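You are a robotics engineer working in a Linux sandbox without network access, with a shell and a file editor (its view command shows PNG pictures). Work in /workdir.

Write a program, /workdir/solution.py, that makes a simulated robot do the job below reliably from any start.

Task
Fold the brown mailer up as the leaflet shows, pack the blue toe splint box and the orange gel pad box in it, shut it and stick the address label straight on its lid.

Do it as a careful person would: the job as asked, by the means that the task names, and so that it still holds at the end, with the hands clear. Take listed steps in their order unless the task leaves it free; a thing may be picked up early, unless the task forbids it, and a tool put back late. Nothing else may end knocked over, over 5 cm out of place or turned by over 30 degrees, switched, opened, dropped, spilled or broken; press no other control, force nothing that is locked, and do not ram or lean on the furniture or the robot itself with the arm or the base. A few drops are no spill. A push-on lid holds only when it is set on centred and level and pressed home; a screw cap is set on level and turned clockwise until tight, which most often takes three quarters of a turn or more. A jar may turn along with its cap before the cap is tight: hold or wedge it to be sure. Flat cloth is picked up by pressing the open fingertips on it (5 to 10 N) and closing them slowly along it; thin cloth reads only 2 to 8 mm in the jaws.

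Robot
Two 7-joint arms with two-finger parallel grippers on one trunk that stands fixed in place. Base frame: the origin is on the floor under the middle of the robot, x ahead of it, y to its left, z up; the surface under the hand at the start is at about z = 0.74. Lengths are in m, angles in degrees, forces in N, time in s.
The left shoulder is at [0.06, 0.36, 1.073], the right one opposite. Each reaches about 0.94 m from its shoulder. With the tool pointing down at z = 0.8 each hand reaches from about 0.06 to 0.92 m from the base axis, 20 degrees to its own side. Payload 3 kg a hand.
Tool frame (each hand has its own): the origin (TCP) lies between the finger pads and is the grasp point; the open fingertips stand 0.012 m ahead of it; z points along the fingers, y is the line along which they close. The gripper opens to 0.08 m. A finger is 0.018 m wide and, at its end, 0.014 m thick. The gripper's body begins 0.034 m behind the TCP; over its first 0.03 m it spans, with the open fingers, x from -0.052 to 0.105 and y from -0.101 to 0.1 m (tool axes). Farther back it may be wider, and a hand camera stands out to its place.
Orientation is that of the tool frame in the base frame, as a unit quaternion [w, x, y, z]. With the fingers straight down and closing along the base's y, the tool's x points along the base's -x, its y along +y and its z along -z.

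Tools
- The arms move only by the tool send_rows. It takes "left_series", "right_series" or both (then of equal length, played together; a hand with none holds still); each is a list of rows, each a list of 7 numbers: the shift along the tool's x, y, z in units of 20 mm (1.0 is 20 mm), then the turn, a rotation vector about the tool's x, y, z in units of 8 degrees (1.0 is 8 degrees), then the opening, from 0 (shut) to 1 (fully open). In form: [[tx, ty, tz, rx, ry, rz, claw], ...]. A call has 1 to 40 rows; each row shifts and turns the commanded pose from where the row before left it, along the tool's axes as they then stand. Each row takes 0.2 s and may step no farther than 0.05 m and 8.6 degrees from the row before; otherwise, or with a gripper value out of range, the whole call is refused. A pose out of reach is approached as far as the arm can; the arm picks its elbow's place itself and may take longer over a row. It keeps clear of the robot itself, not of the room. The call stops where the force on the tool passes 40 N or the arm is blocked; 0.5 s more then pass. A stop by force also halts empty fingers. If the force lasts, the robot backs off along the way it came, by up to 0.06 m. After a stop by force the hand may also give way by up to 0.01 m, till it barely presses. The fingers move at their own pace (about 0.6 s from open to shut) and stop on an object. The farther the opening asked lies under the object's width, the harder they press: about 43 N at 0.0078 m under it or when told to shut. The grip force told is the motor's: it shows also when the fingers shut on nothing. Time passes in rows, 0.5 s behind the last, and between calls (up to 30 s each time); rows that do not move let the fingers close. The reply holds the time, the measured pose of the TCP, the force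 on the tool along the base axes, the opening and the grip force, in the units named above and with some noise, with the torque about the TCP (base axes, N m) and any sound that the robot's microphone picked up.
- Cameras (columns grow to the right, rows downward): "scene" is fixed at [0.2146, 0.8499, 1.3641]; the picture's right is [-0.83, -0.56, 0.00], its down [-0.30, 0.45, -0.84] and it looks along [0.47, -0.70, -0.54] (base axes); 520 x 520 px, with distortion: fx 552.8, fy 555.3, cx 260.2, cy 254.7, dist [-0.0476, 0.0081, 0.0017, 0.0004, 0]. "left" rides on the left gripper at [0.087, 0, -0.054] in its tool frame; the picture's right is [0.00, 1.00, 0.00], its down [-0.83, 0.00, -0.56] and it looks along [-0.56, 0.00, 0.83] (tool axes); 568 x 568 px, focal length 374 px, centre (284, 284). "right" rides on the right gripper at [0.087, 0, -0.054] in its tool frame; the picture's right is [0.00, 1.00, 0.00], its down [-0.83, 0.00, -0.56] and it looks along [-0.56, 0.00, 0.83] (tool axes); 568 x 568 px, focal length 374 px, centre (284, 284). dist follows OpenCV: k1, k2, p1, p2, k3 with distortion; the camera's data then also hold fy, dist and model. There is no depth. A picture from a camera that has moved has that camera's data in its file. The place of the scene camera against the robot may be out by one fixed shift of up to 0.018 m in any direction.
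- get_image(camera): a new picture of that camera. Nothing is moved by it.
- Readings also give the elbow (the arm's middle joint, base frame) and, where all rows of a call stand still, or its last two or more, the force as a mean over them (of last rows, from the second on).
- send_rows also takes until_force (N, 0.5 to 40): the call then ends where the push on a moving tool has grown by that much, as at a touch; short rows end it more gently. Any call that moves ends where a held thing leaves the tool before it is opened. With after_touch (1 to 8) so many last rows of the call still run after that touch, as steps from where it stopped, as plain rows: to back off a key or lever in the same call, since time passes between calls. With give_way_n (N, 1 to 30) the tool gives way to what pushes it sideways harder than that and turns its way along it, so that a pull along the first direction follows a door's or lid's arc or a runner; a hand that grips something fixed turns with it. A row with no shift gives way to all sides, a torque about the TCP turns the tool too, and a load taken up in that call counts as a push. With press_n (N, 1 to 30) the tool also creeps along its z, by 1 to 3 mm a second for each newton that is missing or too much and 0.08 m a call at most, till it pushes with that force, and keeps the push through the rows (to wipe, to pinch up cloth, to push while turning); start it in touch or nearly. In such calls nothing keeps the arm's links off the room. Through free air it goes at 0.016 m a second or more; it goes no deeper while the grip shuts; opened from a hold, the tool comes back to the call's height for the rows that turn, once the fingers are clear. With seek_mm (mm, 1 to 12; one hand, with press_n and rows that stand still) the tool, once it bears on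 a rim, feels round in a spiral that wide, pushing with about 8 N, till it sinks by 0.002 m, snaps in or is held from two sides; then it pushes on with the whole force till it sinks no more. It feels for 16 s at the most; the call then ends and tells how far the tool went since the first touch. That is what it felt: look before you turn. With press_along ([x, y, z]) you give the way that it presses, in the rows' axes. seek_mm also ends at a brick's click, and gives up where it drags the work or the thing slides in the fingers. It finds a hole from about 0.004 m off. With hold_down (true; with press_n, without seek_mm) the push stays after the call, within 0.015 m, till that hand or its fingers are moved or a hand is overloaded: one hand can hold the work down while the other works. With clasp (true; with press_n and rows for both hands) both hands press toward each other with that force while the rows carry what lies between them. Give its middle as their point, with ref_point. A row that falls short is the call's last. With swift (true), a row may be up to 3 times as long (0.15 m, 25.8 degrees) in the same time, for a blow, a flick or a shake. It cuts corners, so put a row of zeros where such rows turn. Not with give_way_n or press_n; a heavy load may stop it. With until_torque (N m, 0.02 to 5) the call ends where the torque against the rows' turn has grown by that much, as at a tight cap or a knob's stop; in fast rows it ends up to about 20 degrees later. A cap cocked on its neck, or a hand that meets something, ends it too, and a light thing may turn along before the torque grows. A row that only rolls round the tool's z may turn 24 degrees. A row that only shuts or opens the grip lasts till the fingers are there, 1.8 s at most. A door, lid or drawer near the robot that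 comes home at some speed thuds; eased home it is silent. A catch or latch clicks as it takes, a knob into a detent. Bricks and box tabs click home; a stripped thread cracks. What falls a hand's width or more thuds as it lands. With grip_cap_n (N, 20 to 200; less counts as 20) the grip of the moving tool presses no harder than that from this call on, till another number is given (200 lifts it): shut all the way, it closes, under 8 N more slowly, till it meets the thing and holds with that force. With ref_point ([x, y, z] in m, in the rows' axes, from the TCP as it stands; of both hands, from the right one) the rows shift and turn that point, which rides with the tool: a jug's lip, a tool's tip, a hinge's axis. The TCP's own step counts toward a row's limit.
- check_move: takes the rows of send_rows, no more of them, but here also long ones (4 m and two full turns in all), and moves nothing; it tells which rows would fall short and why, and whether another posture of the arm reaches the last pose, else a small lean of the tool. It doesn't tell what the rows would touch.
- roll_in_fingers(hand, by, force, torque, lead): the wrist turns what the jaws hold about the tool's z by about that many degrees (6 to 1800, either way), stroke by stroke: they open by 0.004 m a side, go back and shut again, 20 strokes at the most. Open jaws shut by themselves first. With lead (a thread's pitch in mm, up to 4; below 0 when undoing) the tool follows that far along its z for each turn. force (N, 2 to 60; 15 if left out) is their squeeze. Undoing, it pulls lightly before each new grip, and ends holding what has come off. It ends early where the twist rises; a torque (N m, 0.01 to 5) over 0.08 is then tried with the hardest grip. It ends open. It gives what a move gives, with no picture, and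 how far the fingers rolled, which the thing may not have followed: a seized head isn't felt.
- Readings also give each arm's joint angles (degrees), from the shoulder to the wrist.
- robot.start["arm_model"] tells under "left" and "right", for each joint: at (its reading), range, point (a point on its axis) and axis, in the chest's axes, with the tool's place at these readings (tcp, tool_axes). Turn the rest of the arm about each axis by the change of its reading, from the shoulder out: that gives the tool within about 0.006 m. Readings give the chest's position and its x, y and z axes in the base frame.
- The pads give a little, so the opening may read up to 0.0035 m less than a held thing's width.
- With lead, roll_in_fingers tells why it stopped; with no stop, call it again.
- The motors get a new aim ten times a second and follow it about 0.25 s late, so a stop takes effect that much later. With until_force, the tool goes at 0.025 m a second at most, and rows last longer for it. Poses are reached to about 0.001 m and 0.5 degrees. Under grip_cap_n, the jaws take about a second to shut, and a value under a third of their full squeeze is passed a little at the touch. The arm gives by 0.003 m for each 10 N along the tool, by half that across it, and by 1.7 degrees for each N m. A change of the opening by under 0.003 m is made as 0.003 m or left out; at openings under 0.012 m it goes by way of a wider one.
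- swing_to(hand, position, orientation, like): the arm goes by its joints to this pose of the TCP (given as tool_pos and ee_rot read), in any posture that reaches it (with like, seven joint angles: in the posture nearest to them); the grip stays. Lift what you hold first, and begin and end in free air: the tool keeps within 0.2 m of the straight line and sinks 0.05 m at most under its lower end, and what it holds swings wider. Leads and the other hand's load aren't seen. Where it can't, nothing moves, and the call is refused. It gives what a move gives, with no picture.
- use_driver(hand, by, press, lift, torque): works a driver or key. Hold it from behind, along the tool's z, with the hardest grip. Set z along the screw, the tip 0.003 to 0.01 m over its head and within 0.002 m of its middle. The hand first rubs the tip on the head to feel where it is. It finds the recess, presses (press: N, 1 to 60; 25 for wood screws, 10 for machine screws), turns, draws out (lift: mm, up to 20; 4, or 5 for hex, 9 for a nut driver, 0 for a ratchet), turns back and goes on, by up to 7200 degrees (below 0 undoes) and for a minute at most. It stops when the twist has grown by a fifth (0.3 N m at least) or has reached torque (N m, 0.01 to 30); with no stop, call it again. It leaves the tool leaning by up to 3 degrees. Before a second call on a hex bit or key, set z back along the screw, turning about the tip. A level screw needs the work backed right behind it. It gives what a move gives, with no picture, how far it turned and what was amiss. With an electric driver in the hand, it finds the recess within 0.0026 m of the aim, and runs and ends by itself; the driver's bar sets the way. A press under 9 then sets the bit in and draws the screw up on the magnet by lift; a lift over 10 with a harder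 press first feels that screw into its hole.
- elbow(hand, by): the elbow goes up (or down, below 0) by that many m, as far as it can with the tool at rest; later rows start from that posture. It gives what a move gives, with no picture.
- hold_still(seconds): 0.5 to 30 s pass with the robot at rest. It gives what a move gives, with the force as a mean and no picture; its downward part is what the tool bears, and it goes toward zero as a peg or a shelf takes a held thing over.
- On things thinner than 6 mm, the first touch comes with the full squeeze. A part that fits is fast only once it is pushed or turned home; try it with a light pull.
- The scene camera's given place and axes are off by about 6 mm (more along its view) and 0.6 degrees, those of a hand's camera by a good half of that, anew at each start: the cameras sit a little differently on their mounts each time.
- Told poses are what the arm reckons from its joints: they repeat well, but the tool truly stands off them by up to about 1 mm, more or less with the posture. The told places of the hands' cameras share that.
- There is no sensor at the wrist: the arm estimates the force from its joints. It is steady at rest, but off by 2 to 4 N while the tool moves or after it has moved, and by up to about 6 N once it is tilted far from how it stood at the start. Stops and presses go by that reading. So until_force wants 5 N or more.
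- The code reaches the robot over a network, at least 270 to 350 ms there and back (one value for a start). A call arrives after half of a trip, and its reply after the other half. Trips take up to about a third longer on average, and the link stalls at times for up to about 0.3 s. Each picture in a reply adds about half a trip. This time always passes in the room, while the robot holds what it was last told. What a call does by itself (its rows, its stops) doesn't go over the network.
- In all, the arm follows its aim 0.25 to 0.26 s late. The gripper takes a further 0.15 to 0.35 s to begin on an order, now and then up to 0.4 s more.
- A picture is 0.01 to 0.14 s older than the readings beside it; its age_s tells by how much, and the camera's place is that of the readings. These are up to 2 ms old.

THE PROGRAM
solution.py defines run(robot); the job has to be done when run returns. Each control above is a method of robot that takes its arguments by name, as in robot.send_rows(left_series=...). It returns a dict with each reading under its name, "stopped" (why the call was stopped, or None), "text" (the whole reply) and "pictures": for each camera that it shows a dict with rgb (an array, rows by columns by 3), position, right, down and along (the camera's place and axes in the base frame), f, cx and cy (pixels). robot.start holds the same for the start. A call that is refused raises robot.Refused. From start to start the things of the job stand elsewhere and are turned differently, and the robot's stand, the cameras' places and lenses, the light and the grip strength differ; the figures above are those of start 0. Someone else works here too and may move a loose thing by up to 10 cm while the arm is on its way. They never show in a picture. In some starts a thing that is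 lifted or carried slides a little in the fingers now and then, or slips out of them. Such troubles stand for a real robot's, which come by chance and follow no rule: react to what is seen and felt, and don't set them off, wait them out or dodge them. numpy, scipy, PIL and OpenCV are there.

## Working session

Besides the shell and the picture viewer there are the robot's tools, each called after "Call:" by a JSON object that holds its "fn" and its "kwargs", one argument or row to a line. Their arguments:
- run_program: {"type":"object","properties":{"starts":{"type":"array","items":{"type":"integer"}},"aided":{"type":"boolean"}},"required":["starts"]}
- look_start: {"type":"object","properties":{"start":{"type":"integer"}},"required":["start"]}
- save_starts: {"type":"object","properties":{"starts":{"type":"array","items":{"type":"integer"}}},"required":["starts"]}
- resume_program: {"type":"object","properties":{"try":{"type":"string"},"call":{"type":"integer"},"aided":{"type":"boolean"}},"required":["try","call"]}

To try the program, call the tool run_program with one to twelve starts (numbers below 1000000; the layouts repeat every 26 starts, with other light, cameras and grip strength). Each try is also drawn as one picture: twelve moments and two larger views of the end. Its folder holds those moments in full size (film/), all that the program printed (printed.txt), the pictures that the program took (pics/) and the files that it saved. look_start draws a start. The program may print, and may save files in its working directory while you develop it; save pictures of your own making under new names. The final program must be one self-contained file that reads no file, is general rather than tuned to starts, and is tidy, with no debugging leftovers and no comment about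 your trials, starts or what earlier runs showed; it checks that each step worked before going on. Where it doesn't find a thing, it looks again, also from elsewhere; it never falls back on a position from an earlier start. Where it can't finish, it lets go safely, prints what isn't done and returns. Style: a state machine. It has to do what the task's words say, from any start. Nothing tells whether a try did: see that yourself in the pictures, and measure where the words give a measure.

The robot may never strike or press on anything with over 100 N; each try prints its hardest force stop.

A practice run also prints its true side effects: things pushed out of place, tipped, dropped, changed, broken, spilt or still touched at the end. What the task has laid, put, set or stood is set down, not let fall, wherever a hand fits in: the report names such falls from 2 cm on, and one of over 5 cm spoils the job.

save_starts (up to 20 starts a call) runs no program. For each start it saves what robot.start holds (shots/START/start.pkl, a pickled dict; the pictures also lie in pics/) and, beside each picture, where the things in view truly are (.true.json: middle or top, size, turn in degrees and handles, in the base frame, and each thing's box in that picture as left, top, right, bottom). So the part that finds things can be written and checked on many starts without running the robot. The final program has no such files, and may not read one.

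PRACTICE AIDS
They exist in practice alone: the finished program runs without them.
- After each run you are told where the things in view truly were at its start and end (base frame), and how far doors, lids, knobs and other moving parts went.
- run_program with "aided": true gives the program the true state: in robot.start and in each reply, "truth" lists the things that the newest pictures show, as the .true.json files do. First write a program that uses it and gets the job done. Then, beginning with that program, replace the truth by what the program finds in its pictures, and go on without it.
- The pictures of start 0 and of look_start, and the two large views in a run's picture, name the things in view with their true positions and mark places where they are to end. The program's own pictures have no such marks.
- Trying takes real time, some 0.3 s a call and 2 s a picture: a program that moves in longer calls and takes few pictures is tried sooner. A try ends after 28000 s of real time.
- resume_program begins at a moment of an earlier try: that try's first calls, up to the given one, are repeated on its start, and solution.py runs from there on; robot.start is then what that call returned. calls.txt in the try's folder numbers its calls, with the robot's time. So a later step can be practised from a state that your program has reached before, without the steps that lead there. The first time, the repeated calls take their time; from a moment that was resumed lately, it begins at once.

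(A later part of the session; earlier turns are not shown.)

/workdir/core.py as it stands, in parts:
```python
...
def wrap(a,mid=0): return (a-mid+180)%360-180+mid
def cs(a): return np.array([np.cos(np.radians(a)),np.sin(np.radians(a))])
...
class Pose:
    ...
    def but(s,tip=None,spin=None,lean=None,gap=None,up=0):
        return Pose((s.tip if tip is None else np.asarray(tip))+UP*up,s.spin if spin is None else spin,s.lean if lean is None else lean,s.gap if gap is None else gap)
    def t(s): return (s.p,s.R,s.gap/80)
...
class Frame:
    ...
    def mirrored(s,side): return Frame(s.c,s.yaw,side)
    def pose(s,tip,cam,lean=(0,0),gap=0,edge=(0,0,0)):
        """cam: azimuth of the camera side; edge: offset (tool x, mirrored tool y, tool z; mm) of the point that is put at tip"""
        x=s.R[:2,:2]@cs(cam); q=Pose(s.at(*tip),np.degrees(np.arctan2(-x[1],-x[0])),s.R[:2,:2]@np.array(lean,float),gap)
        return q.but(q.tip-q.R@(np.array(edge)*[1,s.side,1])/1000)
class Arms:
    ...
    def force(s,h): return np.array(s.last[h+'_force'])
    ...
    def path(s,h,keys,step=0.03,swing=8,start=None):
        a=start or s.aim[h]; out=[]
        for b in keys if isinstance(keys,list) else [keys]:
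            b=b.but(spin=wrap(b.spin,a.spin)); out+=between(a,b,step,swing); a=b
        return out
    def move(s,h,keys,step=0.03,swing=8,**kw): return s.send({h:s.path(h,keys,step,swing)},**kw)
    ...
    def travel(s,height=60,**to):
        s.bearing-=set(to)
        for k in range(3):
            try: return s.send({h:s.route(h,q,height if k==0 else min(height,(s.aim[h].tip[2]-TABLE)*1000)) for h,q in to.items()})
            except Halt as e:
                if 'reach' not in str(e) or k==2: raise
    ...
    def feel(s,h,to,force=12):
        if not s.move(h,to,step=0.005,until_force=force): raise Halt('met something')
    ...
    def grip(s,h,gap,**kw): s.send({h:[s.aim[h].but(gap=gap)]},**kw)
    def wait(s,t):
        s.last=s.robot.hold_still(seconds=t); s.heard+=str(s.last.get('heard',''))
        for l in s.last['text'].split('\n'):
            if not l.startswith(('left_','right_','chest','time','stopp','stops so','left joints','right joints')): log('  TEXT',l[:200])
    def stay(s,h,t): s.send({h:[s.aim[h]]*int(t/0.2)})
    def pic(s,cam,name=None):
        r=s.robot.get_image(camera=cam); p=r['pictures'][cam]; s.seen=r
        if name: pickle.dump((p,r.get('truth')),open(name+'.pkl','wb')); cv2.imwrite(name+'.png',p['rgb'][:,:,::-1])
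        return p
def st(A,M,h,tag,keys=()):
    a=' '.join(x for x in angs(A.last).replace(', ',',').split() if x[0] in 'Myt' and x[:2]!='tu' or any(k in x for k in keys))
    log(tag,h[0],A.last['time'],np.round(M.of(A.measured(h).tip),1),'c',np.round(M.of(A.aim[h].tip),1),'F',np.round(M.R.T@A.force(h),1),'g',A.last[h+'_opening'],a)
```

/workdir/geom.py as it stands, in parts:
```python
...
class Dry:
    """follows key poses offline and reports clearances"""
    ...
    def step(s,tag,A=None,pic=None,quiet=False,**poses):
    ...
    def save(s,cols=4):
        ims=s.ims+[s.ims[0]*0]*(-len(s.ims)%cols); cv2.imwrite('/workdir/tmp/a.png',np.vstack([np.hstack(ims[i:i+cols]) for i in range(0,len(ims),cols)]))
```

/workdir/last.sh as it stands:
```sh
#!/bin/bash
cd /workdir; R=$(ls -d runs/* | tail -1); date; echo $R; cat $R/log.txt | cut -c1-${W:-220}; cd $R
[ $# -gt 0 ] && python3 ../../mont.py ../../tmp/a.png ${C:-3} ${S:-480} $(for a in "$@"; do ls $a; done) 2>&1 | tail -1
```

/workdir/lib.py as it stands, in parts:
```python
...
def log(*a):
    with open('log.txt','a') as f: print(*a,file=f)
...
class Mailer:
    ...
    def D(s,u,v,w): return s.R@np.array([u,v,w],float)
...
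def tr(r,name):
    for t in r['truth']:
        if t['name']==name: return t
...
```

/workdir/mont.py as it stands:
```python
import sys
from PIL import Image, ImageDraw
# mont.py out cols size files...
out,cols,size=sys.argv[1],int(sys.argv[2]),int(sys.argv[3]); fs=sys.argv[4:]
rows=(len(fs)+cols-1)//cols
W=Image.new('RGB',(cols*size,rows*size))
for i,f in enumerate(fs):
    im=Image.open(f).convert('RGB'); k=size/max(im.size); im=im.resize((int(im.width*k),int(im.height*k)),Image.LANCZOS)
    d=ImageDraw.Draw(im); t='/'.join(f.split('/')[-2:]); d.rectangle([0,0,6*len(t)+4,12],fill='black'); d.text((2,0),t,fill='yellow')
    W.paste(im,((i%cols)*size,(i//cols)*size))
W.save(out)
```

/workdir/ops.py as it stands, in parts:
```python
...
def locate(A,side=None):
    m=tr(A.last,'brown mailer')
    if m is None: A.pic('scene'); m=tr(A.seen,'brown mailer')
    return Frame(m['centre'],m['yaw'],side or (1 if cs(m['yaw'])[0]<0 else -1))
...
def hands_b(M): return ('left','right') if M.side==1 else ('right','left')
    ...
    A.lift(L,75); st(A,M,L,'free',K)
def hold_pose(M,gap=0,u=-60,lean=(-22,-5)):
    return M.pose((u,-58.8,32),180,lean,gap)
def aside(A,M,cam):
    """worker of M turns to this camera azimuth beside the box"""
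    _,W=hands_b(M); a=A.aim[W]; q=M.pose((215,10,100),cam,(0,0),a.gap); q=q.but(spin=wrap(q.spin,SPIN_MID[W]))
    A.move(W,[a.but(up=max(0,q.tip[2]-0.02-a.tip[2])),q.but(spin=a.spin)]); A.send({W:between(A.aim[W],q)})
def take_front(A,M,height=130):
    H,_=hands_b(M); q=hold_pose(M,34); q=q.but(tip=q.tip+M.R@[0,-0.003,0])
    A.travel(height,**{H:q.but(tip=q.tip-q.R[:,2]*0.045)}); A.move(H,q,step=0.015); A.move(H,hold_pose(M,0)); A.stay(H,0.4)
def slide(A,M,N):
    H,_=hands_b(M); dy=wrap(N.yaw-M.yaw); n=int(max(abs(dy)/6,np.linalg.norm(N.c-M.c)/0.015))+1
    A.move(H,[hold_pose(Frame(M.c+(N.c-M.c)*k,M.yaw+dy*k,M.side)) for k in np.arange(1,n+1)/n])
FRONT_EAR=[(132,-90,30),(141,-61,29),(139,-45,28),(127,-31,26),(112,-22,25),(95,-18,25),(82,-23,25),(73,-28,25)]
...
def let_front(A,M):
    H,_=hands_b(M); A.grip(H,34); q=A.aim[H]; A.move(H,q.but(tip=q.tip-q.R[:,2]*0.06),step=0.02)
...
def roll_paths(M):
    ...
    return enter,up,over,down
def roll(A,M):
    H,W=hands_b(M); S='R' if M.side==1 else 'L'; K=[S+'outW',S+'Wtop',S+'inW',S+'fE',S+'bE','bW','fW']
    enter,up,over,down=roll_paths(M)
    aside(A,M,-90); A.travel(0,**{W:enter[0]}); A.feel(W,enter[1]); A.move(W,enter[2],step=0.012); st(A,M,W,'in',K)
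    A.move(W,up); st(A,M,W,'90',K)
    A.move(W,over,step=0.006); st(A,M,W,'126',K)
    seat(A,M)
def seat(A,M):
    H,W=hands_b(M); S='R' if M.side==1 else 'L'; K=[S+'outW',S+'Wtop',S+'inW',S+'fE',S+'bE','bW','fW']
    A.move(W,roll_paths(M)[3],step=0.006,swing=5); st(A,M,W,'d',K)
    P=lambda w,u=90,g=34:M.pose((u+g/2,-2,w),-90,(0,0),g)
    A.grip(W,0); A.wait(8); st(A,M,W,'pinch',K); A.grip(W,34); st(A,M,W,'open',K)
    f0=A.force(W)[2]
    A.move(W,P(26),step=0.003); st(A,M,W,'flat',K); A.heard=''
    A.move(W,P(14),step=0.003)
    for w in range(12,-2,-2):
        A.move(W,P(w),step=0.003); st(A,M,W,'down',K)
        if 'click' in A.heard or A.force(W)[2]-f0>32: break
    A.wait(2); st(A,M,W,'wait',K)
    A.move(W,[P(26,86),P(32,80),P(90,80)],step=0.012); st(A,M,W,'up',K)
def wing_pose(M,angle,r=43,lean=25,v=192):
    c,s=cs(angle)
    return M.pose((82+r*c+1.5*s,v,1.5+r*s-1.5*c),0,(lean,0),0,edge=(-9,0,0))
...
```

Call:
{"fn": "resume_program", "kwargs": {
  "try": "051_start9",
  "call": 175,
  "aided": true
}}

```text
start 9: the program ran to its end; ended at 552 s after 23 calls; force stops 0; side effects: none; picture: runs/052_start9/film.png
truly, at the start (base frame, m): brown mailer middle [0.536, 0.162, 0.741], turned -81.0 degrees; blue toe splint box middle [0.604, 0.457, 0.749], turned 46.0 degrees; brown mailer inside top [0.54, 0.163, 0.743], turned -81.0 degrees; orange gel pad box middle [0.804, 0.395, 0.748], turned 15.0 degrees; address label middle [0.719, -0.194, 0.815], turned -58.0 degrees; brown mailer left inner wall middle [0.507, 0.351, 0.741], turned to 0.0 degrees (shut 90.0, open 0.0); brown mailer left wall top middle [0.512, 0.318, 0.741], turned to 0.0 degrees (shut 90.0, open 0.0); brown mailer left outer wall middle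 [0.517, 0.285, 0.741], turned to -0.0 degrees (shut 90.0, open 0.0); brown mailer left back ear middle [0.603, 0.289, 0.741], turned to 0.0 degrees (shut 90.0, open 0.0); brown mailer left front ear middle [0.434, 0.263, 0.741], turned to -0.0 degrees (shut 90.0, open 0.0); brown mailer right inner wall middle [0.565, -0.027, 0.741], turned to 0.0 degrees (shut 90.0, open 0.0); brown mailer right wall top middle [0.56, 0.006, 0.741], turned to 0.0 degrees (shut 90.0, open 0.0); brown mailer right outer wall middle [0.555, 0.04, 0.741], turned to -0.0 degrees (shut 90.0, open 0.0); brown mailer right back ear middle [0.638, 0.062, 0.741], turned to 0.0 degrees (shut 90.0, open 0.0); brown mailer left lid wing middle [0.691, 0.292, 0.741], turned to 0.0 degrees (shut 90.0, open 0.0); label feeder middle [0.755, -0.172, 0.777], turned -58.0 degrees
truly, at the end (base frame, m): brown mailer middle [0.429, 0.078, 0.741], turned -91.0 degrees; blue toe splint box middle [0.604, 0.457, 0.749], turned 46.0 degrees; orange gel pad box middle [0.804, 0.395, 0.748], turned 15.0 degrees; address label middle [0.719, -0.194, 0.815], turned -58.0 degrees; brown mailer left outer wall middle [0.43, 0.172, 0.772], turned to 89.8 degrees (shut 90.0, open 0.0); brown mailer left front ear middle [0.396, 0.169, 0.772], turned to 89.5 degrees (shut 90.0, open 0.0); brown mailer front wall middle [0.371, 0.079, 0.772], turned to 86.7 degrees (shut 90.0, open 0.0); brown mailer back wall middle [0.487, 0.078, 0.772], turned to 87.3 degrees (shut 90.0, open 0.0); brown mailer right wall top middle [0.428, -0.012, 0.803], turned to 87.9 degrees (shut 90.0, open 0.0); brown mailer right outer wall middle [0.428, -0.015, 0.772], turned to 89.5 degrees (shut 90.0, open 0.0); brown mailer lid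 middle [0.537, 0.077, 0.828], turned to -59.3 degrees (shut 90.0, open 0.0); brown mailer right back ear middle [0.461, -0.012, 0.772], turned to 89.5 degrees (shut 90.0, open 0.0); brown mailer right inner wall middle [0.428, -0.008, 0.773], turned to 91.4 degrees (shut 90.0, open 0.0); brown mailer right lid wing middle [0.526, -0.006, 0.848], turned to 85.6 degrees (shut 90.0, open 0.0); brown mailer tuck flap middle [0.591, 0.077, 0.88], turned to 48.7 degrees (shut 90.0, open 0.0); label feeder middle [0.755, -0.172, 0.777], turned -58.0 degrees
truly, parts that move: brown mailer left inner wall turns from 90 (shut) to 0 (open) degrees: 0 at the start, 0 to 109.9 on the way, 109 at the end; brown mailer left wall top turns from 90 (shut) to 0 (open) degrees: 0 at the start, 0 to 99.1 on the way, 69.5 at the end; brown mailer left outer wall turns from 90 (shut) to 0 (open) degrees: -0 at the start, -0 to 90.4 on the way, 89.8 at the end; brown mailer left back ear turns from 90 (shut) to 0 (open) degrees: 0 at the start, 0 to 90 on the way, 89.5 at the end; brown mailer left front ear turns from 90 (shut) to 0 (open) degrees: -0 at the start, -0 to 90 on the way, 89.5 at the end; brown mailer right inner wall turns from 90 (shut) to 0 (open) degrees: 0 at the start, 0 to 123.3 on the way, 91.4 at the end; brown mailer right wall top turns from 90 (shut) to 0 (open) degrees: 0 at the start, 0 to 89.7 on the way, 87.9 at the end; brown mailer right outer wall turns from 90 (shut) to 0 (open) degrees: -0 at the start, -0 to 90.5 on the way, 89.5 at the end
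```

```bash
cd /workdir && ./last.sh end.png
```

```text
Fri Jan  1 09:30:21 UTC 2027
runs/052_start9
in l 507.7 [234.5 -50.1 -24. ] c [233.8 -51.  -23.5] F [2.6 0.8 2.2] g 0.0205 M[0.429,0.076,0.742] y-91 t1 bW=87.7 fW=87 LfE=86.1 LinW=-0 LoutW=0.6 LWtop=-0
90 l 511.7 [127.3  -8.   87.3] c [127.1  -8.   86.8] F [0.2 0.1 2.7] g 0.0495 M[0.429,0.078,0.743] y-91 t2 fW=87.3 LbE=89 LfE=88.9 LinW=6.1 LoutW=84.9 LWtop=6.9
126 l 513.8 [100.9  -8.4  78. ] c [100.   -8.   77.2] F [1.6 1.5 4.8] g 0.0495 M[0.429,0.078,0.742] y-91 t1 fW=87.2 LbE=90 LfE=90 LinW=13.1 LoutW=90.4 LWtop=23.7
d l 517.6 [89.6 -6.2 29. ] c [90. -6. 28.] F [-2.2  0.7  2.6] g 0.0341 M[0.428,0.079,0.742] y-90 t1 fW=86.7 LbE=89.8 LfE=89.8 LinW=59.5 LoutW=90.3 LWtop=99.1
pinch l 527.9 [89.9 -5.7 30.4] c [90. -6. 28.] F [0.8 1.2 8.9] g 0.0092 M[0.429,0.078,0.742] y-91 t1 fW=86.6 LbE=89.7 LfE=89.7 LinW=109.6 LoutW=90.1 LWtop=70.5
open l 530.0 [90.1 -5.7 30.4] c [90. -6. 28.] F [-0.6  0.1  2.4] g 0.0341 M[0.429,0.078,0.742] y-90 t1 fW=86.6 LbE=89.5 LfE=89.5 LinW=109.2 LoutW=89.8 LWtop=69.5
flat l 532.0 [104.2  -3.2  27. ] c [107.  -2.  26.] F [-6.  -0.7  3.2] g 0.035 M[0.429,0.08,0.742] y-90 t1 fW=86.6 LbE=89.5 LfE=89.5 LinW=109.2 LoutW=89.9 LWtop=69.4
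down l 534.9 [104.1  -1.4  20.1] c [107.  -2.  12.] F [-3.6 -1.  20.9] g 0.0343 M[0.428,0.081,0.742] y-90 t0 fW=86 LbE=89.5 LfE=89.5 LinW=109.2 LoutW=89.9 LWtop=69.5
down l 536.0 [104.   -1.4  20. ] c [107.  -2.  10.] F [-3.9  0.4 27.8] g 0.0343 M[0.428,0.081,0.742] y-90 t0 fW=85.9 LbE=89.5 LfE=89.5 LinW=109.1 LoutW=89.9 LWtop=69.5
down l 537.1 [103.9  -1.3  20. ] c [107.  -2.   8.] F [-1.5 -0.8 34.6] g 0.0341 M[0.428,0.081,0.742] y-90 t0 fW=85.9 LbE=89.5 LfE=89.5 LinW=109.1 LoutW=89.9 LWtop=69.6
wait l 539.9 [103.8  -1.3  20. ] c [107.  -2.   8.] F [-1.8 -0.8 34.7] g 0.0341 M[0.428,0.081,0.742] y-90 t0 fW=85.9 LbE=89.5 LfE=89.5 LinW=109 LoutW=89.8 LWtop=69.6
up l 542.4 [96.7 -1.9 90.5] c [97. -2. 90.] F [-0.7  1.8  0.6] g 0.0341 M[0.43,0.079,0.743] y-91 t1 fW=86.4 LbE=89.5 LfE=89.5 LinW=109.1 LoutW=89.8 LWtop=69.5
```

```bash
cd /workdir && tail -24 runs/052_start9/calls.txt | head -12; cat > solution.py <<'E'
import sys; sys.path.insert(0,'/workdir')
from ops import *
def run(robot):
    A=Arms(robot); M=locate(A,-1); H,W=hands_b(M)
    S='L'; K=[S+'outW',S+'Wtop',S+'inW',S+'fE',S+'bE','bW','fW']
    st(A,M,W,'start',K)
    A.aim[W]=M.pose((90,-6,28),-90,(0,0),0).but(spin=A.aim[W].spin)
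    A.grip(W,0,grip_cap_n=20); st(A,M,W,'cap',K); log(A.last[W+'_grasp_force'])
    A.wait(2); st(A,M,W,'wait',K); log(A.last[W+'_grasp_force'])
    for w in range(26,6,-2):
        A.move(W,A.aim[W].but(up=-0.002),step=0.003); st(A,M,W,'down',K)
        if 'click' in A.heard or A.force(W)[2]>30: break
    A.wait(2); st(A,M,W,'wait',K)
    A.grip(W,30,grip_cap_n=200); st(A,M,W,'open',K)
E
```

```text
175 496.1 s send_rows
176 498.6 s send_rows
177 501.8 s send_rows
178 504.2 s send_rows
179 506.4 s send_rows
180 507.7 s send_rows
181 511.7 s send_rows
182 513.8 s send_rows
183 517.6 s send_rows
184 519.1 s send_rows
185 527.9 s hold_still
186 530.0 s send_rows
```

Call:
{"fn": "resume_program", "kwargs": {
  "try": "052_start9",
  "call": 185,
  "aided": true
}}

```text
start 9: the program ran to its end; ended at 541 s after 7 calls; force stops 0; side effects: parcel front is still touched; picture: runs/053_start9/film.png
truly, at the start (base frame, m): brown mailer middle [0.536, 0.162, 0.741], turned -81.0 degrees; blue toe splint box middle [0.604, 0.457, 0.749], turned 46.0 degrees; brown mailer inside top [0.54, 0.163, 0.743], turned -81.0 degrees; orange gel pad box middle [0.804, 0.395, 0.748], turned 15.0 degrees; address label middle [0.719, -0.194, 0.815], turned -58.0 degrees; brown mailer left inner wall middle [0.507, 0.351, 0.741], turned to 0.0 degrees (shut 90.0, open 0.0); brown mailer left wall top middle [0.512, 0.318, 0.741], turned to 0.0 degrees (shut 90.0, open 0.0); brown mailer left outer wall middle [0.517, 0.285, 0.741], turned to -0.0 degrees (shut 90.0, open 0.0); brown mailer left back ear middle [0.603, 0.289, 0.741], turned to 0.0 degrees (shut 90.0, open 0.0); brown mailer left front ear middle [0.434, 0.263, 0.741], turned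 to -0.0 degrees (shut 90.0, open 0.0); brown mailer right inner wall middle [0.565, -0.027, 0.741], turned to 0.0 degrees (shut 90.0, open 0.0); brown mailer right wall top middle [0.56, 0.006, 0.741], turned to 0.0 degrees (shut 90.0, open 0.0); brown mailer right outer wall middle [0.555, 0.04, 0.741], turned to -0.0 degrees (shut 90.0, open 0.0); brown mailer right back ear middle [0.638, 0.062, 0.741], turned to 0.0 degrees (shut 90.0, open 0.0); brown mailer left lid wing middle [0.691, 0.292, 0.741], turned to 0.0 degrees (shut 90.0, open 0.0); label feeder middle [0.755, -0.172, 0.777], turned -58.0 degrees
truly, at the end (base frame, m): brown mailer middle [0.429, 0.078, 0.744], turned -91.0 degrees; blue toe splint box middle [0.604, 0.457, 0.749], turned 46.0 degrees; orange gel pad box middle [0.804, 0.395, 0.748], turned 15.0 degrees; address label middle [0.719, -0.194, 0.815], turned -58.0 degrees; brown mailer left inner wall middle [0.428, 0.165, 0.776], turned to 99.2 degrees (shut 90.0, open 0.0); brown mailer left outer wall middle [0.428, 0.172, 0.774], turned to 89.6 degrees (shut 90.0, open 0.0); brown mailer left wall top middle [0.427, 0.169, 0.805], turned to 80.0 degrees (shut 90.0, open 0.0); brown mailer left front ear middle [0.396, 0.169, 0.772], turned to 89.5 degrees (shut 90.0, open 0.0); brown mailer left back ear middle [0.46, 0.168, 0.775], turned to 89.5 degrees (shut 90.0, open 0.0); brown mailer right front ear middle [0.395, -0.011, 0.773], turned to 89.5 degrees (shut 90.0, open 0.0); brown mailer front wall middle [0.37, 0.079, 0.772], turned to 88.4 degrees (shut 90.0, open 0.0); brown mailer right outer wall middle [0.427, -0.015, 0.775], turned to 89.5 degrees (shut 90.0, open 0.0); brown mailer right wall top middle [0.425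, -0.012, 0.806], turned to 87.9 degrees (shut 90.0, open 0.0); brown mailer back wall middle [0.485, 0.078, 0.778], turned to 88.9 degrees (shut 90.0, open 0.0); brown mailer left lid wing middle [0.519, 0.162, 0.856], turned to 85.5 degrees (shut 90.0, open 0.0); brown mailer lid middle [0.53, 0.078, 0.837], turned to -59.1 degrees (shut 90.0, open 0.0)
truly, parts that move: brown mailer left inner wall turns from 90 (shut) to 0 (open) degrees: 0 at the start, 0 to 99.2 on the way, 99.2 at the end; brown mailer left wall top turns from 90 (shut) to 0 (open) degrees: 0 at the start, 0 to 80 on the way, 80 at the end; brown mailer left outer wall turns from 90 (shut) to 0 (open) degrees: -0 at the start, -0 to 90.4 on the way, 89.6 at the end; brown mailer left back ear turns from 90 (shut) to 0 (open) degrees: 0 at the start, 0 to 90 on the way, 89.5 at the end; brown mailer left front ear turns from 90 (shut) to 0 (open) degrees: -0 at the start, -0 to 90 on the way, 89.5 at the end; brown mailer right inner wall turns from 90 (shut) to 0 (open) degrees: 0 at the start, 0 to 0 on the way, 0 at the end; brown mailer right wall top turns from 90 (shut) to 0 (open) degrees: 0 at the start, 0 to 88 on the way, 87.9 at the end; brown mailer right outer wall turns from 90 (shut) to 0 (open) degrees: -0 at the start, -0 to 89.5 on the way, 89.5 at the end
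```

```bash
cd /workdir && ./last.sh
```

```text
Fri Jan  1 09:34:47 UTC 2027
runs/053_start9
start l 527.9 [90.2 -5.8 30.5] c [90.2 -5.8 30.5] F [0.8 1.2 8.9] g 0.0092 M[0.429,0.078,0.742] y-91 t1 bW=86.9 fW=86.6 LbE=89.7 LfE=89.7 LoutW=90.1
cap l 529.6 [90.4 -5.9 30.5] c [90. -6. 28.] F [-1.1  1.9  9.1] g 0.0092 M[0.429,0.078,0.742] y-91 t1 bW=86.9 fW=86.6 LbE=89.5 LfE=89.5 LoutW=89.9
20.7
wait l 532.5 [90.5 -5.9 30.4] c [90. -6. 28.] F [-1.4  2.   8.4] g 0.0092 M[0.429,0.078,0.742] y-91 t1 bW=87 fW=86.6 LbE=89.5 LfE=89.5 LoutW=89.9
20.2
down l 533.5 [90.3 -5.6 30.2] c [90. -6. 26.] F [ 0.5 -0.1 14.3] g 0.0092 M[0.428,0.078,0.742] y-91 t0 bW=87 fW=86.5 LbE=89.5 LfE=89.5 LoutW=89.9
down l 534.6 [90.  -5.4 30. ] c [90. -6. 24.] F [ 0.5  0.1 20.8] g 0.0092 M[0.428,0.078,0.742] y-91 t0 bW=87.1 fW=86.3 LbE=89.6 LfE=89.6 LoutW=90
  TEXT heard: click, click
down l 535.7 [89.6 -5.2 28.9] c [90. -6. 22.] F [ 3.1  0.9 20.9] g 0.0095 M[0.428,0.078,0.742] y-91 t0 bW=87.2 fW=86.2 LbE=89.7 LfE=89.7 LoutW=90.2
wait l 538.5 [89.4 -5.2 28.7] c [90. -6. 22.] F [ 2.3  0.5 22.7] g 0.0095 M[0.428,0.078,0.742] y-91 t0 bW=88.7 fW=86.5 LbE=89.8 LfE=89.8 LoutW=90.3
open l 540.5 [89.5 -5.2 28.9] c [90. -6. 22.] F [-0.5  0.4  1.2] g 0.0306 M[0.429,0.078,0.744] y-90 t3 bW=88.9 fW=88.4 LbE=89.5 LfE=89.5 LoutW=89.6
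```

```bash
cd /workdir && python3 - <<'E'
s=open('ops.py').read()
a=s.index('def seat(A,M):'); b=s.index('def wing_pose')
s=s[:a]+'''def seat(A,M,first):
    H,W=hands_b(M); S='R' if M.side==1 else 'L'; K=[S+'outW',S+'Wtop',S+'inW',S+'fE',S+'bE','bW','fW']
    down=roll_paths(M)[3]; A.move(W,down,step=0.006,swing=5); st(A,M,W,'d',K)
    P=lambda w,u=90,g=34:M.pose((u+g/2,-2,w),-90,(0,0),g)
    f0=A.force(W)[2]; A.heard=''
    def bear(limit):
        for _ in range(14):
            if 'click' in A.heard or A.force(W)[2]-f0>limit: break
            A.move(W,A.aim[W].but(up=-0.002),step=0.003); st(A,M,W,'down',K)
        for _ in range(3):
            A.wait(2); st(A,M,W,'wait',K)
            if 'click' in A.heard: break
    for k in range(4):
        A.move(W,P(28,73),step=0.006); A.grip(W,0); A.wait(8 if first and k==0 else 2); st(A,M,W,'pinch',K)
        if (k+first)%2:
            A.grip(W,34); A.move(W,P(26),step=0.003); st(A,M,W,'flat',K); A.move(W,P(16),step=0.003); bear(30)
            A.move(W,P(26,86),step=0.006)
        else:
            A.grip(W,0,grip_cap_n=20); bear(27); A.move(W,P(28,90,0),step=0.006); A.grip(W,34,grip_cap_n=200)
            if 'click' in A.heard: A.move(W,[P(26,80),P(12,80)],step=0.004); A.wait(2); st(A,M,W,'home',K)
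        if 'click' in A.heard: break
    A.move(W,[P(32,78),P(90,78)],step=0.012); st(A,M,W,'up',K)
'''+s[b:]
s=s.replace("def roll(A,M):","def roll(A,M,first):").replace("    seat(A,M)\n","    seat(A,M,first)\n")
s=s.replace("def hold_pose(M,gap=0,u=-60,lean=(-22,-5)):","def hold_pose(M,gap=0,u=-60,lean=(-22,-4)):")
s=s.replace("""def take_front(A,M,height=130):
    H,_=hands_b(M); q=hold_pose(M,34); q=q.but(tip=q.tip+M.R@[0,-0.003,0])
    A.travel(height,**{H:q.but(tip=q.tip-q.R[:,2]*0.045)}); A.move(H,q,step=0.015); A.move(H,hold_pose(M,0)); A.stay(H,0.4)
def slide(A,M,N):""","""def take_front(A,M,height=130,**kw):
    H,_=hands_b(M); q=hold_pose(M,34,**kw); q=q.but(tip=q.tip+M.R@[0,-0.003,0])
    A.travel(height,**{H:q.but(tip=q.tip-q.R[:,2]*0.045)}); A.move(H,q,step=0.015); A.move(H,hold_pose(M,0,**kw)); A.stay(H,0.4)
def slide(A,M,N,**kw):""").replace("M.yaw+dy*k,M.side)) for k in","M.yaw+dy*k,M.side),**kw) for k in")
s+='''
def pack(A,M,name,level):
    """M: side 1 frame in A"""
    h='left'; g=tr(A.last,name) or (A.pic('scene') is None) or tr(A.seen,name); log(g)
    G=Frame(g['centre'],g['yaw']); q=G.pose((0,0,9),180,gap=76); q=q.but(spin=wrap(q.spin*2,-120)/2)
    A.travel(110,**{h:q.but(up=0.03)}); A.feel(h,q); A.grip(h,0,grip_cap_n=20); st(A,M,h,'grip'); log(A.last[h+'_grasp_force'])
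    P=lambda u,v,w,lean=0,gap=0: M.pose((u,v,w),180,(0,lean),gap)
    A.move(h,q.but(gap=0,up=0.03),step=0.015)
    A.move(h,[P(-190,-35,45),P(-180,-35,85),P(-20,-35,85,-4),P(0,2,80,-8)],step=0.02); st(A,M,h,'over')
    A.move(h,P(0,2,level,-8),step=0.006); st(A,M,h,'low',['lid=']); w=A.last[h+'_opening']*1000; log(tr(A.last,name))
    A.grip(h,w+7,grip_cap_n=200); q=A.aim[h]; A.move(h,q.but(tip=q.tip-q.R[:,2]*0.06),step=0.015); st(A,M,h,'out',['lid=']); log(tr(A.last,name))
    A.move(h,[P(-20,-35,90,0,60),P(-180,-35,90,0,76)])
HINGE=np.array([59.4,62.8])
def on_lid(phi,r): return HINGE+r*cs(phi)+1.5*cs(phi-90)
def on_tuck(phi,th,b): return HINGE+109.1*cs(phi)+b*cs(phi+th)+1.5*cs(phi+th-90)
def scoop(M,phi,r,lean,gap,u=10):
    return M.pose((u,*(on_lid(phi,r)+gap/2*cs(180-lean))),0,(0,lean),gap)
def straddle(M,phi,th,r=82,b=40):
    d=on_tuck(phi,th,b)-on_lid(phi,r)
    return scoop(M,phi,r,wrap(180-np.degrees(np.arctan2(d[1],d[0]))),np.linalg.norm(d))
SCOOP=[(14,135,58,80),(14,104,58,80),(28,98,58,80),(42,90,58,80),(56,84,58,80),(70,82,56,80),(82,82,52,78),(92,82,46,70)]
STRADDLE=[(92,75),(100,82),(112,88),(124,94),(134,100),(142,106),(148,110),(154,110),(159,108)]
CLOSE_HOLD=dict(u=-30,lean=(-10,-3))
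def close(A,M):
    H,W=hands_b(M); K=['lid=','tuck','wing','bW','fW']
    q=scoop(M,*SCOOP[0]); A.travel(200,**{W:q.but(tip=q.tip+M.R@[0,0.04,0.02])}); A.move(W,q,step=0.015); st(A,M,W,'behind',K)
    for k in SCOOP[1:]: A.move(W,scoop(M,*k),step=0.008); st(A,M,W,k,K)
    A.move(W,straddle(M,*STRADDLE[0]),step=0.005); A.wait(3); st(A,M,W,'str',K)
    A.grip(H,24); q=A.aim[H]; A.move(H,[q.but(tip=q.tip+M.R@[0,-0.004,0.04]),q.but(tip=q.tip+M.R@[0,-0.16,0.06])],step=0.02); st(A,M,W,'let go',K)
    for k in STRADDLE[1:]: A.move(W,straddle(M,*k),step=0.005); st(A,M,W,k,K)
'''
open('ops.py','w').write(s)
E
cat > d6.py <<'E'
from ops import *
from geom import Dry, Mailer
M=Frame((0.53,0.05),0,-1); D=Dry(Mailer((0.53,0.05),0),0.40)
A={'fW':86.7,'bW':87.3,'lid':-59,'tuck':49}
for n in 'RL': A.update({n+'fE':90,n+'bE':90,n+'outW':90,n+'Wtop':90,n+'inW':90,n+'lidwing':86})
H=hold_pose(M,**CLOSE_HOLD)
D.step('pre',A,right=H.but(spin=90).t()); D.step('hold',A,right=H.t())
for i,k in enumerate(SCOOP): D.step(k,{'lid':max(-59,k[0]-87.3)},left=scoop(M,*k).t(),pic=(180,10) if i in(1,3,7) else None)
for i,k in enumerate(STRADDLE):
    if i==1: D.step('away',right=H.but(tip=H.tip+M.R@[0,-0.16,0.06]).t())
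    q=straddle(M,*k); D.step((k,round(q.gap),np.round(q.lean)),{'lid':k[0]-87.3,'tuck':k[1]},left=q.t(),pic=(180,10) if i in(0,3,6,7,8) else None)
D.save()
E
python3 d6.py
```

```text
pre R:pad/fW-8 fing/fW-7 body/fW+5 body/RoutW+4 body/RWtop+4 body/RinW+5 J15,41,19,106,-7,42,-54
hold R:pad/fW-2 fing/fW+0 J4,45,31,106,-20,44,-135
(14, 135, 58, 80) L:pad-/tuck+4 J15,17,-16,137,76,66,-60 | R:pad/fW-2 fing/fW+0
(14, 104, 58, 80) L:body/tuck-4 J16,18,-13,136,80,64,-60 | R:pad/fW-2 fing/fW+0
(28, 98, 58, 80) L:pad+/lid-0 pad+/tuck-0 body/tuck-5 block/tuck+5 J17,15,-12,137,80,62,-57 | R:pad/fW-2 fing/fW+0
(42, 90, 58, 80) L:pad+/lid+0 fing+/lid+5 pad+/tuck+3 fing+/tuck+5 body/tuck-2 J19,13,-11,137,80,61,-55 | R:pad/fW-2 fing/fW+0
(56, 84, 58, 80) L:pad+/lid+0 J20,12,-9,137,81,59,-53 | R:pad/fW-2 fing/fW+0
(70, 82, 56, 80) L:pad+/lid+1 J22,10,-8,137,81,56,-50 | R:pad/fW-2 fing/fW+0
(82, 82, 52, 78) L:pad+/lid+1 pad-/tuck+3 fing-/tuck+6 J24,10,-6,136,80,51,-46 | R:pad/fW-2 fing/fW+0
(92, 82, 46, 70) L:pad+/lid+1 pad-/tuck-6 J27,10,-5,135,76,44,-40 | R:pad/fW-2 fing/fW+0
((92, 75), 56, array([ 0., 42.])) L:pad+/lid+1 pad-/tuck+0 J27,10,-5,135,72,42,-37 | R:pad/fW-2 fing/fW+0 cable/tuck+1
away L:pad+/lid+1 pad-/tuck+0 | R: J-14,27,34,123,-13,43,-152
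((100, 82), 53, array([ 0., 30.])) L:pad+/lid+1 pad-/tuck-0 J32,11,-4,134,56,33,-19
((112, 88), 51, array([ 0., 14.])) L:pad+/lid+1 pad-/tuck-0 J40,14,-8,131,28,30,9
((124, 94), 49, array([ 0., -2.])) HH body/body 14 | L:pad+/lid+1 pad-/tuck+0 J49,19,-14,124,5,39,32
((134, 100), 46, array([  0., -16.])) HH body/body 7 | L:pad+/lid+1 pad-/tuck-0 J55,26,-17,115,-7,50,44
((142, 106), 44, array([  0., -29.])) HH wrist/body 1 | AA -14 | L:pad+/lid+1 pad-/tuck+0 J58,33,-18,107,-13,62,50
((148, 110), 42, array([  0., -37.])) HH wrist/wrist -7 | AA -18 | L:pad+/lid+1 pad-/tuck-0 J60,39,-18,100,-16,71,52
((154, 110), 42, array([  0., -43.])) HH wrist/wrist -15 | AA -23 | L:pad-/fW+2 pad+/lid+1 pad-/tuck-0 J61,44,-18,94,-18,77,54
((159, 108), 43, array([  0., -47.])) HH wrist/wrist -21 | AA -27 | L:pad-/fW-6 pad+/lid+1 pad-/tuck-0 J62,47,-18,90,-19,80,54
```

View /workdir/tmp/a.png

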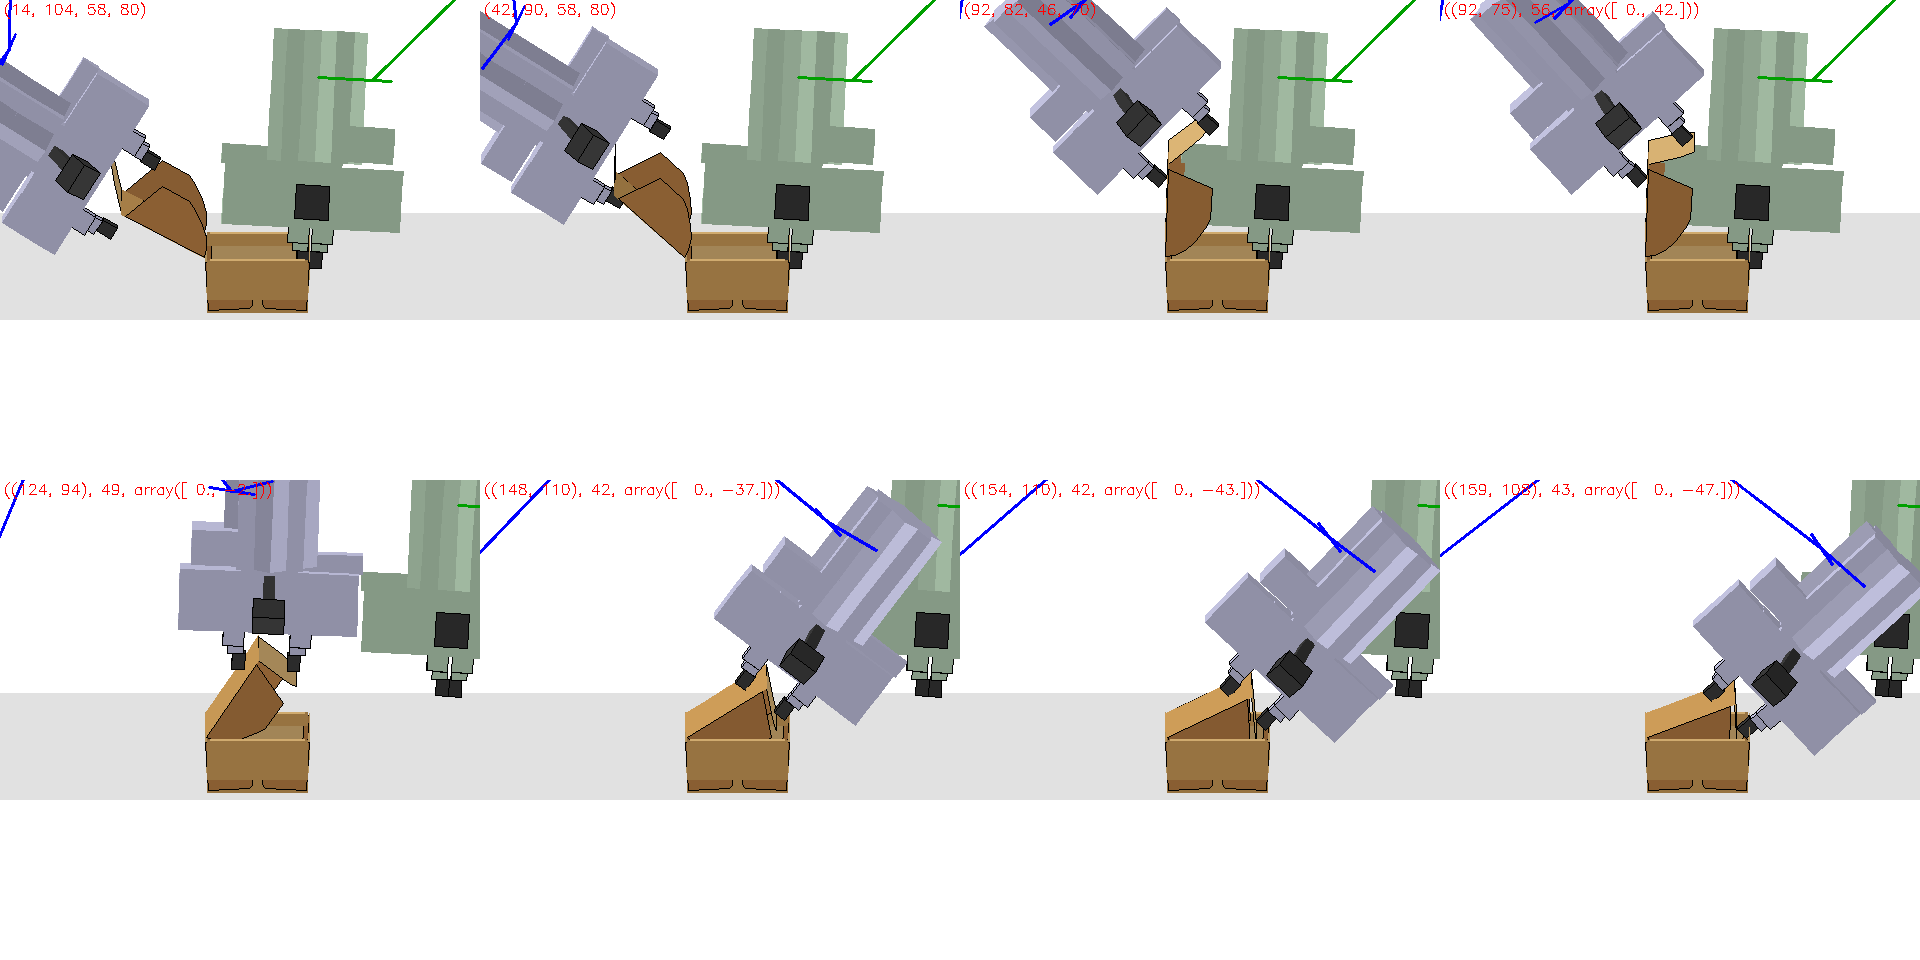

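```bash
cd /workdir && python3 - <<'E'
s=open('ops.py').read()
a=s.index('def straddle(')
s=s[:a]+'''def straddle(M,phi,th,r=76,b=34):
    d=on_tuck(phi,th,b)-on_lid(phi,r)
    return scoop(M,phi,r,wrap(180-np.degrees(np.arctan2(d[1],d[0]))),np.linalg.norm(d))
SCOOP=[(14,135,58,80),(14,106,58,80),(28,100,58,80),(42,92,58,80),(56,82,58,80),(70,76,58,80),(82,76,56,76),(92,76,54,66)]
STRADDLE=[(92,72),(100,80),(112,88),(124,94),(134,100),(142,106),(148,110),(153,110),(157,108)]
SHUT=[(158,76,-20,58),(164,76,-6,60),(172,76,4,60),(180,76,8,60)]
def side_pose(M,gap=0): return M.pose((-89.8,-36,38),-90,(0,-18),gap)
def take_side(A,M):
    H,_=hands_b(M); q=side_pose(M,30)
    A.travel(110,**{H:q.but(tip=q.tip-q.R[:,2]*0.045)}); A.move(H,q,step=0.012); A.grip(H,0); A.stay(H,0.4)
def slide_side(A,M,N):
    H,_=hands_b(M); dy=wrap(N.yaw-M.yaw); n=int(max(abs(dy)/6,np.linalg.norm(N.c-M.c)/0.015))+1
    A.move(H,[side_pose(Frame(M.c+(N.c-M.c)*k,M.yaw+dy*k,M.side)) for k in np.arange(1,n+1)/n])
def close(A,M):
    H,W=hands_b(M); K=['lid=','tuck','wing','bW','fW']
    q=scoop(M,*SCOOP[0]); A.travel(200,**{W:q.but(tip=q.tip+M.R@[0,0.04,0.02])}); A.move(W,q,step=0.015); st(A,M,W,'behind',K)
    for k in SCOOP[1:]: A.move(W,scoop(M,*k),step=0.008); st(A,M,W,k,K)
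    A.move(W,straddle(M,*STRADDLE[0]),step=0.005); A.wait(3); st(A,M,W,'str',K)
    A.grip(H,24); q=A.aim[H]; q=q.but(tip=q.tip-q.R[:,2]*0.04); A.move(H,[q,q.but(tip=q.tip+M.R@[0.0,-0.30,0.05])],step=0.025); st(A,M,W,'let go',K)
    for k in STRADDLE[1:]: A.move(W,straddle(M,*k),step=0.005); st(A,M,W,k,K)
    for k in SHUT: A.move(W,scoop(M,*k),step=0.004); st(A,M,W,k,K)
'''
open('ops.py','w').write(s)
E
cat > d6.py <<'E'
from ops import *
from geom import Dry, Mailer
M=Frame((0.53,0.05),0,-1); D=Dry(Mailer((0.53,0.05),0),0.40)
A={'fW':86.7,'bW':87.3,'lid':-59,'tuck':49}
for n in 'RL': A.update({n+'fE':90,n+'bE':90,n+'outW':90,n+'Wtop':90,n+'inW':90,n+'lidwing':86})
H=side_pose(M,9)
D.step('hold',A,right=H.t())
for i,k in enumerate(SCOOP): D.step(k,{'lid':max(-59,k[0]-87.3)},left=scoop(M,*k).t())
for i,k in enumerate(STRADDLE):
    if i==1:
        q=H.but(tip=H.tip-H.R[:,2]*0.04,gap=24); D.step('up',right=q.t()); D.step('away',right=q.but(tip=q.tip+M.R@[0,-0.30,0.05]).t())
    q=straddle(M,*k); D.step((k,round(q.gap),np.round(q.lean)),{'lid':k[0]-87.3,'tuck':k[1]},left=q.t())
for k in SHUT: D.step(k,{'lid':k[0]-87.3,'tuck':267-k[0]-5},left=scoop(M,*k).t())
E
python3 d6.py; cat > solution.py <<'E'
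import sys; sys.path.insert(0,'/workdir')
from ops import *
def run(robot):
    A=Arms(robot); M=locate(A,-1)
    seat(A,M,False); aside(A,M,-90)
    N=Frame((0.49,0.06),-90,-1); slide(A,M,N); let_front(A,N); aside(A,N.mirrored(1),-90); A.pic('scene','box')
    M=locate(A,1); log(M.c,M.yaw)
    pack(A,M,'blue toe splint box',27); pack(A,M,'orange gel pad box',31); A.pic('scene','packed')
E
```

```text
hold R:fing+/fW+4 pad+/RfE+3 fing+/RfE+5 pad-/RfE+3 fing-/RfE+5 pad-/RoutW-0 fing-/RoutW+2 pad+/RWtop+3 fing+/RWtop+2 pad-/RWtop+3 fing-/RWtop+2 pad+/RinW-0 fing+/RinW+2 J8,45,25,105,-3,25,-63
(14, 135, 58, 80) L:pad-/tuck+4 J15,17,-16,137,76,66,-60 | R:fing+/fW+4 pad+/RfE+3 fing+/RfE+5 pad-/RfE+3 fing-/RfE+5 pad-/RoutW-0 fing-/RoutW+2 pad+/RWtop+3 fing+/RWtop+2 pad-/RWtop+3 fing-/RWtop+2 pad+/RinW-0 fing+/RinW+2
(14, 106, 58, 80) L:body/tuck-2 J16,18,-13,136,80,64,-60 | R:fing+/fW+4 pad+/RfE+3 fing+/RfE+5 pad-/RfE+3 fing-/RfE+5 pad-/RoutW-0 fing-/RoutW+2 pad+/RWtop+3 fing+/RWtop+2 pad-/RWtop+3 fing-/RWtop+2 pad+/RinW-0 fing+/RinW+2
(28, 100, 58, 80) L:pad+/lid+0 pad+/tuck+0 body/tuck-3 J17,15,-13,137,79,63,-57 | R:fing+/fW+4 pad+/RfE+3 fing+/RfE+5 pad-/RfE+3 fing-/RfE+5 pad-/RoutW-0 fing-/RoutW+2 pad+/RWtop+3 fing+/RWtop+2 pad-/RWtop+3 fing-/RWtop+2 pad+/RinW-0 fing+/RinW+2
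(42, 92, 58, 80) L:pad+/lid+1 fing+/lid+5 pad+/tuck+3 fing+/tuck+5 body/tuck+0 J18,13,-11,137,80,61,-55 | R:fing+/fW+4 pad+/RfE+3 fing+/RfE+5 pad-/RfE+3 fing-/RfE+5 pad-/RoutW-0 fing-/RoutW+2 pad+/RWtop+3 fing+/RWtop+2 pad-/RWtop+3 fing-/RWtop+2 pad+/RinW-0 fing+/RinW+2
(56, 82, 58, 80) L:pad+/lid+1 body/tuck+5 J20,12,-9,137,82,59,-53 | R:fing+/fW+4 pad+/RfE+3 fing+/RfE+5 pad-/RfE+3 fing-/RfE+5 pad-/RoutW-0 fing-/RoutW+2 pad+/RWtop+3 fing+/RWtop+2 pad-/RWtop+3 fing-/RWtop+2 pad+/RinW-0 fing+/RinW+2
(70, 76, 58, 80) L:pad+/lid+0 fing-/tuck+5 J21,12,-8,137,83,58,-52 | R:fing+/fW+4 pad+/RfE+3 fing+/RfE+5 pad-/RfE+3 fing-/RfE+5 pad-/RoutW-0 fing-/RoutW+2 pad+/RWtop+3 fing+/RWtop+2 pad-/RWtop+3 fing-/RWtop+2 pad+/RinW-0 fing+/RinW+2
(82, 76, 56, 76) L:pad+/lid+0 pad-/tuck-5 fing-/tuck+3 J22,11,-7,136,83,55,-50 | R:fing+/fW+4 pad+/RfE+3 fing+/RfE+5 pad-/RfE+3 fing-/RfE+5 pad-/RoutW-0 fing-/RoutW+2 pad+/RWtop+3 fing+/RWtop+2 pad-/RWtop+3 fing-/RWtop+2 pad+/RinW-0 fing+/RinW+2
(92, 76, 54, 66) L:pad+/lid+0 pad-/tuck-7 J24,12,-5,135,83,52,-49 | R:fing+/fW+4 pad+/RfE+3 fing+/RfE+5 pad-/RfE+3 fing-/RfE+5 pad-/RoutW-0 fing-/RoutW+2 pad+/RWtop+3 fing+/RWtop+2 pad-/RWtop+3 fing-/RWtop+2 pad+/RinW-0 fing+/RinW+2
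((92, 72), 56, array([ 0., 51.])) L:pad+/lid+0 pad-/tuck+0 J24,12,-5,135,81,49,-47 | R:fing+/fW+4 pad+/RfE+3 fing+/RfE+5 pad-/RfE+3 fing-/RfE+5 pad-/RoutW-0 fing-/RoutW+2 pad+/RWtop+3 fing+/RWtop+2 pad-/RWtop+3 fing-/RWtop+2 pad+/RinW-0 fing+/RinW+2
up L:pad+/lid+0 pad-/tuck+0 | R: J6,40,26,108,-1,27,-64
away L:pad+/lid+0 pad-/tuck+0 | R: J-26,22,29,125,13,36,-99
((100, 80), 53, array([ 0., 39.])) L:pad+/lid+0 pad-/tuck+0 J29,11,-4,134,70,38,-34
((112, 88), 50, array([ 0., 23.])) L:pad+/lid+0 pad-/tuck+0 J36,13,-5,133,46,30,-9
((124, 94), 48, array([0., 8.])) L:pad+/lid+0 pad-/tuck+0 J45,17,-12,129,20,31,18
((134, 100), 45, array([ 0., -5.])) L:pad+/lid+0 pad-/tuck+0 J53,22,-17,122,4,40,34
((142, 106), 43, array([  0., -16.])) L:pad+/lid+0 pad-/tuck+0 J57,27,-19,115,-5,49,43
((148, 110), 41, array([  0., -24.])) L:pad+/lid+0 pad-/tuck+0 J59,32,-20,110,-9,56,47
((153, 110), 41, array([  0., -29.])) L:pad+/lid+0 pad-/tuck+0 J60,35,-20,106,-11,61,49
((157, 108), 42, array([  0., -32.])) L:pad-/fW+2 pad+/lid+0 pad-/tuck+0 J61,38,-20,103,-12,64,50
(158, 76, -20, 58) L:pad+/lid+0 J57,33,-17,110,-8,52,47
(164, 76, -6, 60) L:pad+/lid+0 J50,28,-11,118,1,38,39
(172, 76, 4, 60) L:pad+/lid+0 J42,27,-5,122,11,29,29
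(180, 76, 8, 60) L:pad+/lid-2 J38,27,-1,123,16,25,23
```

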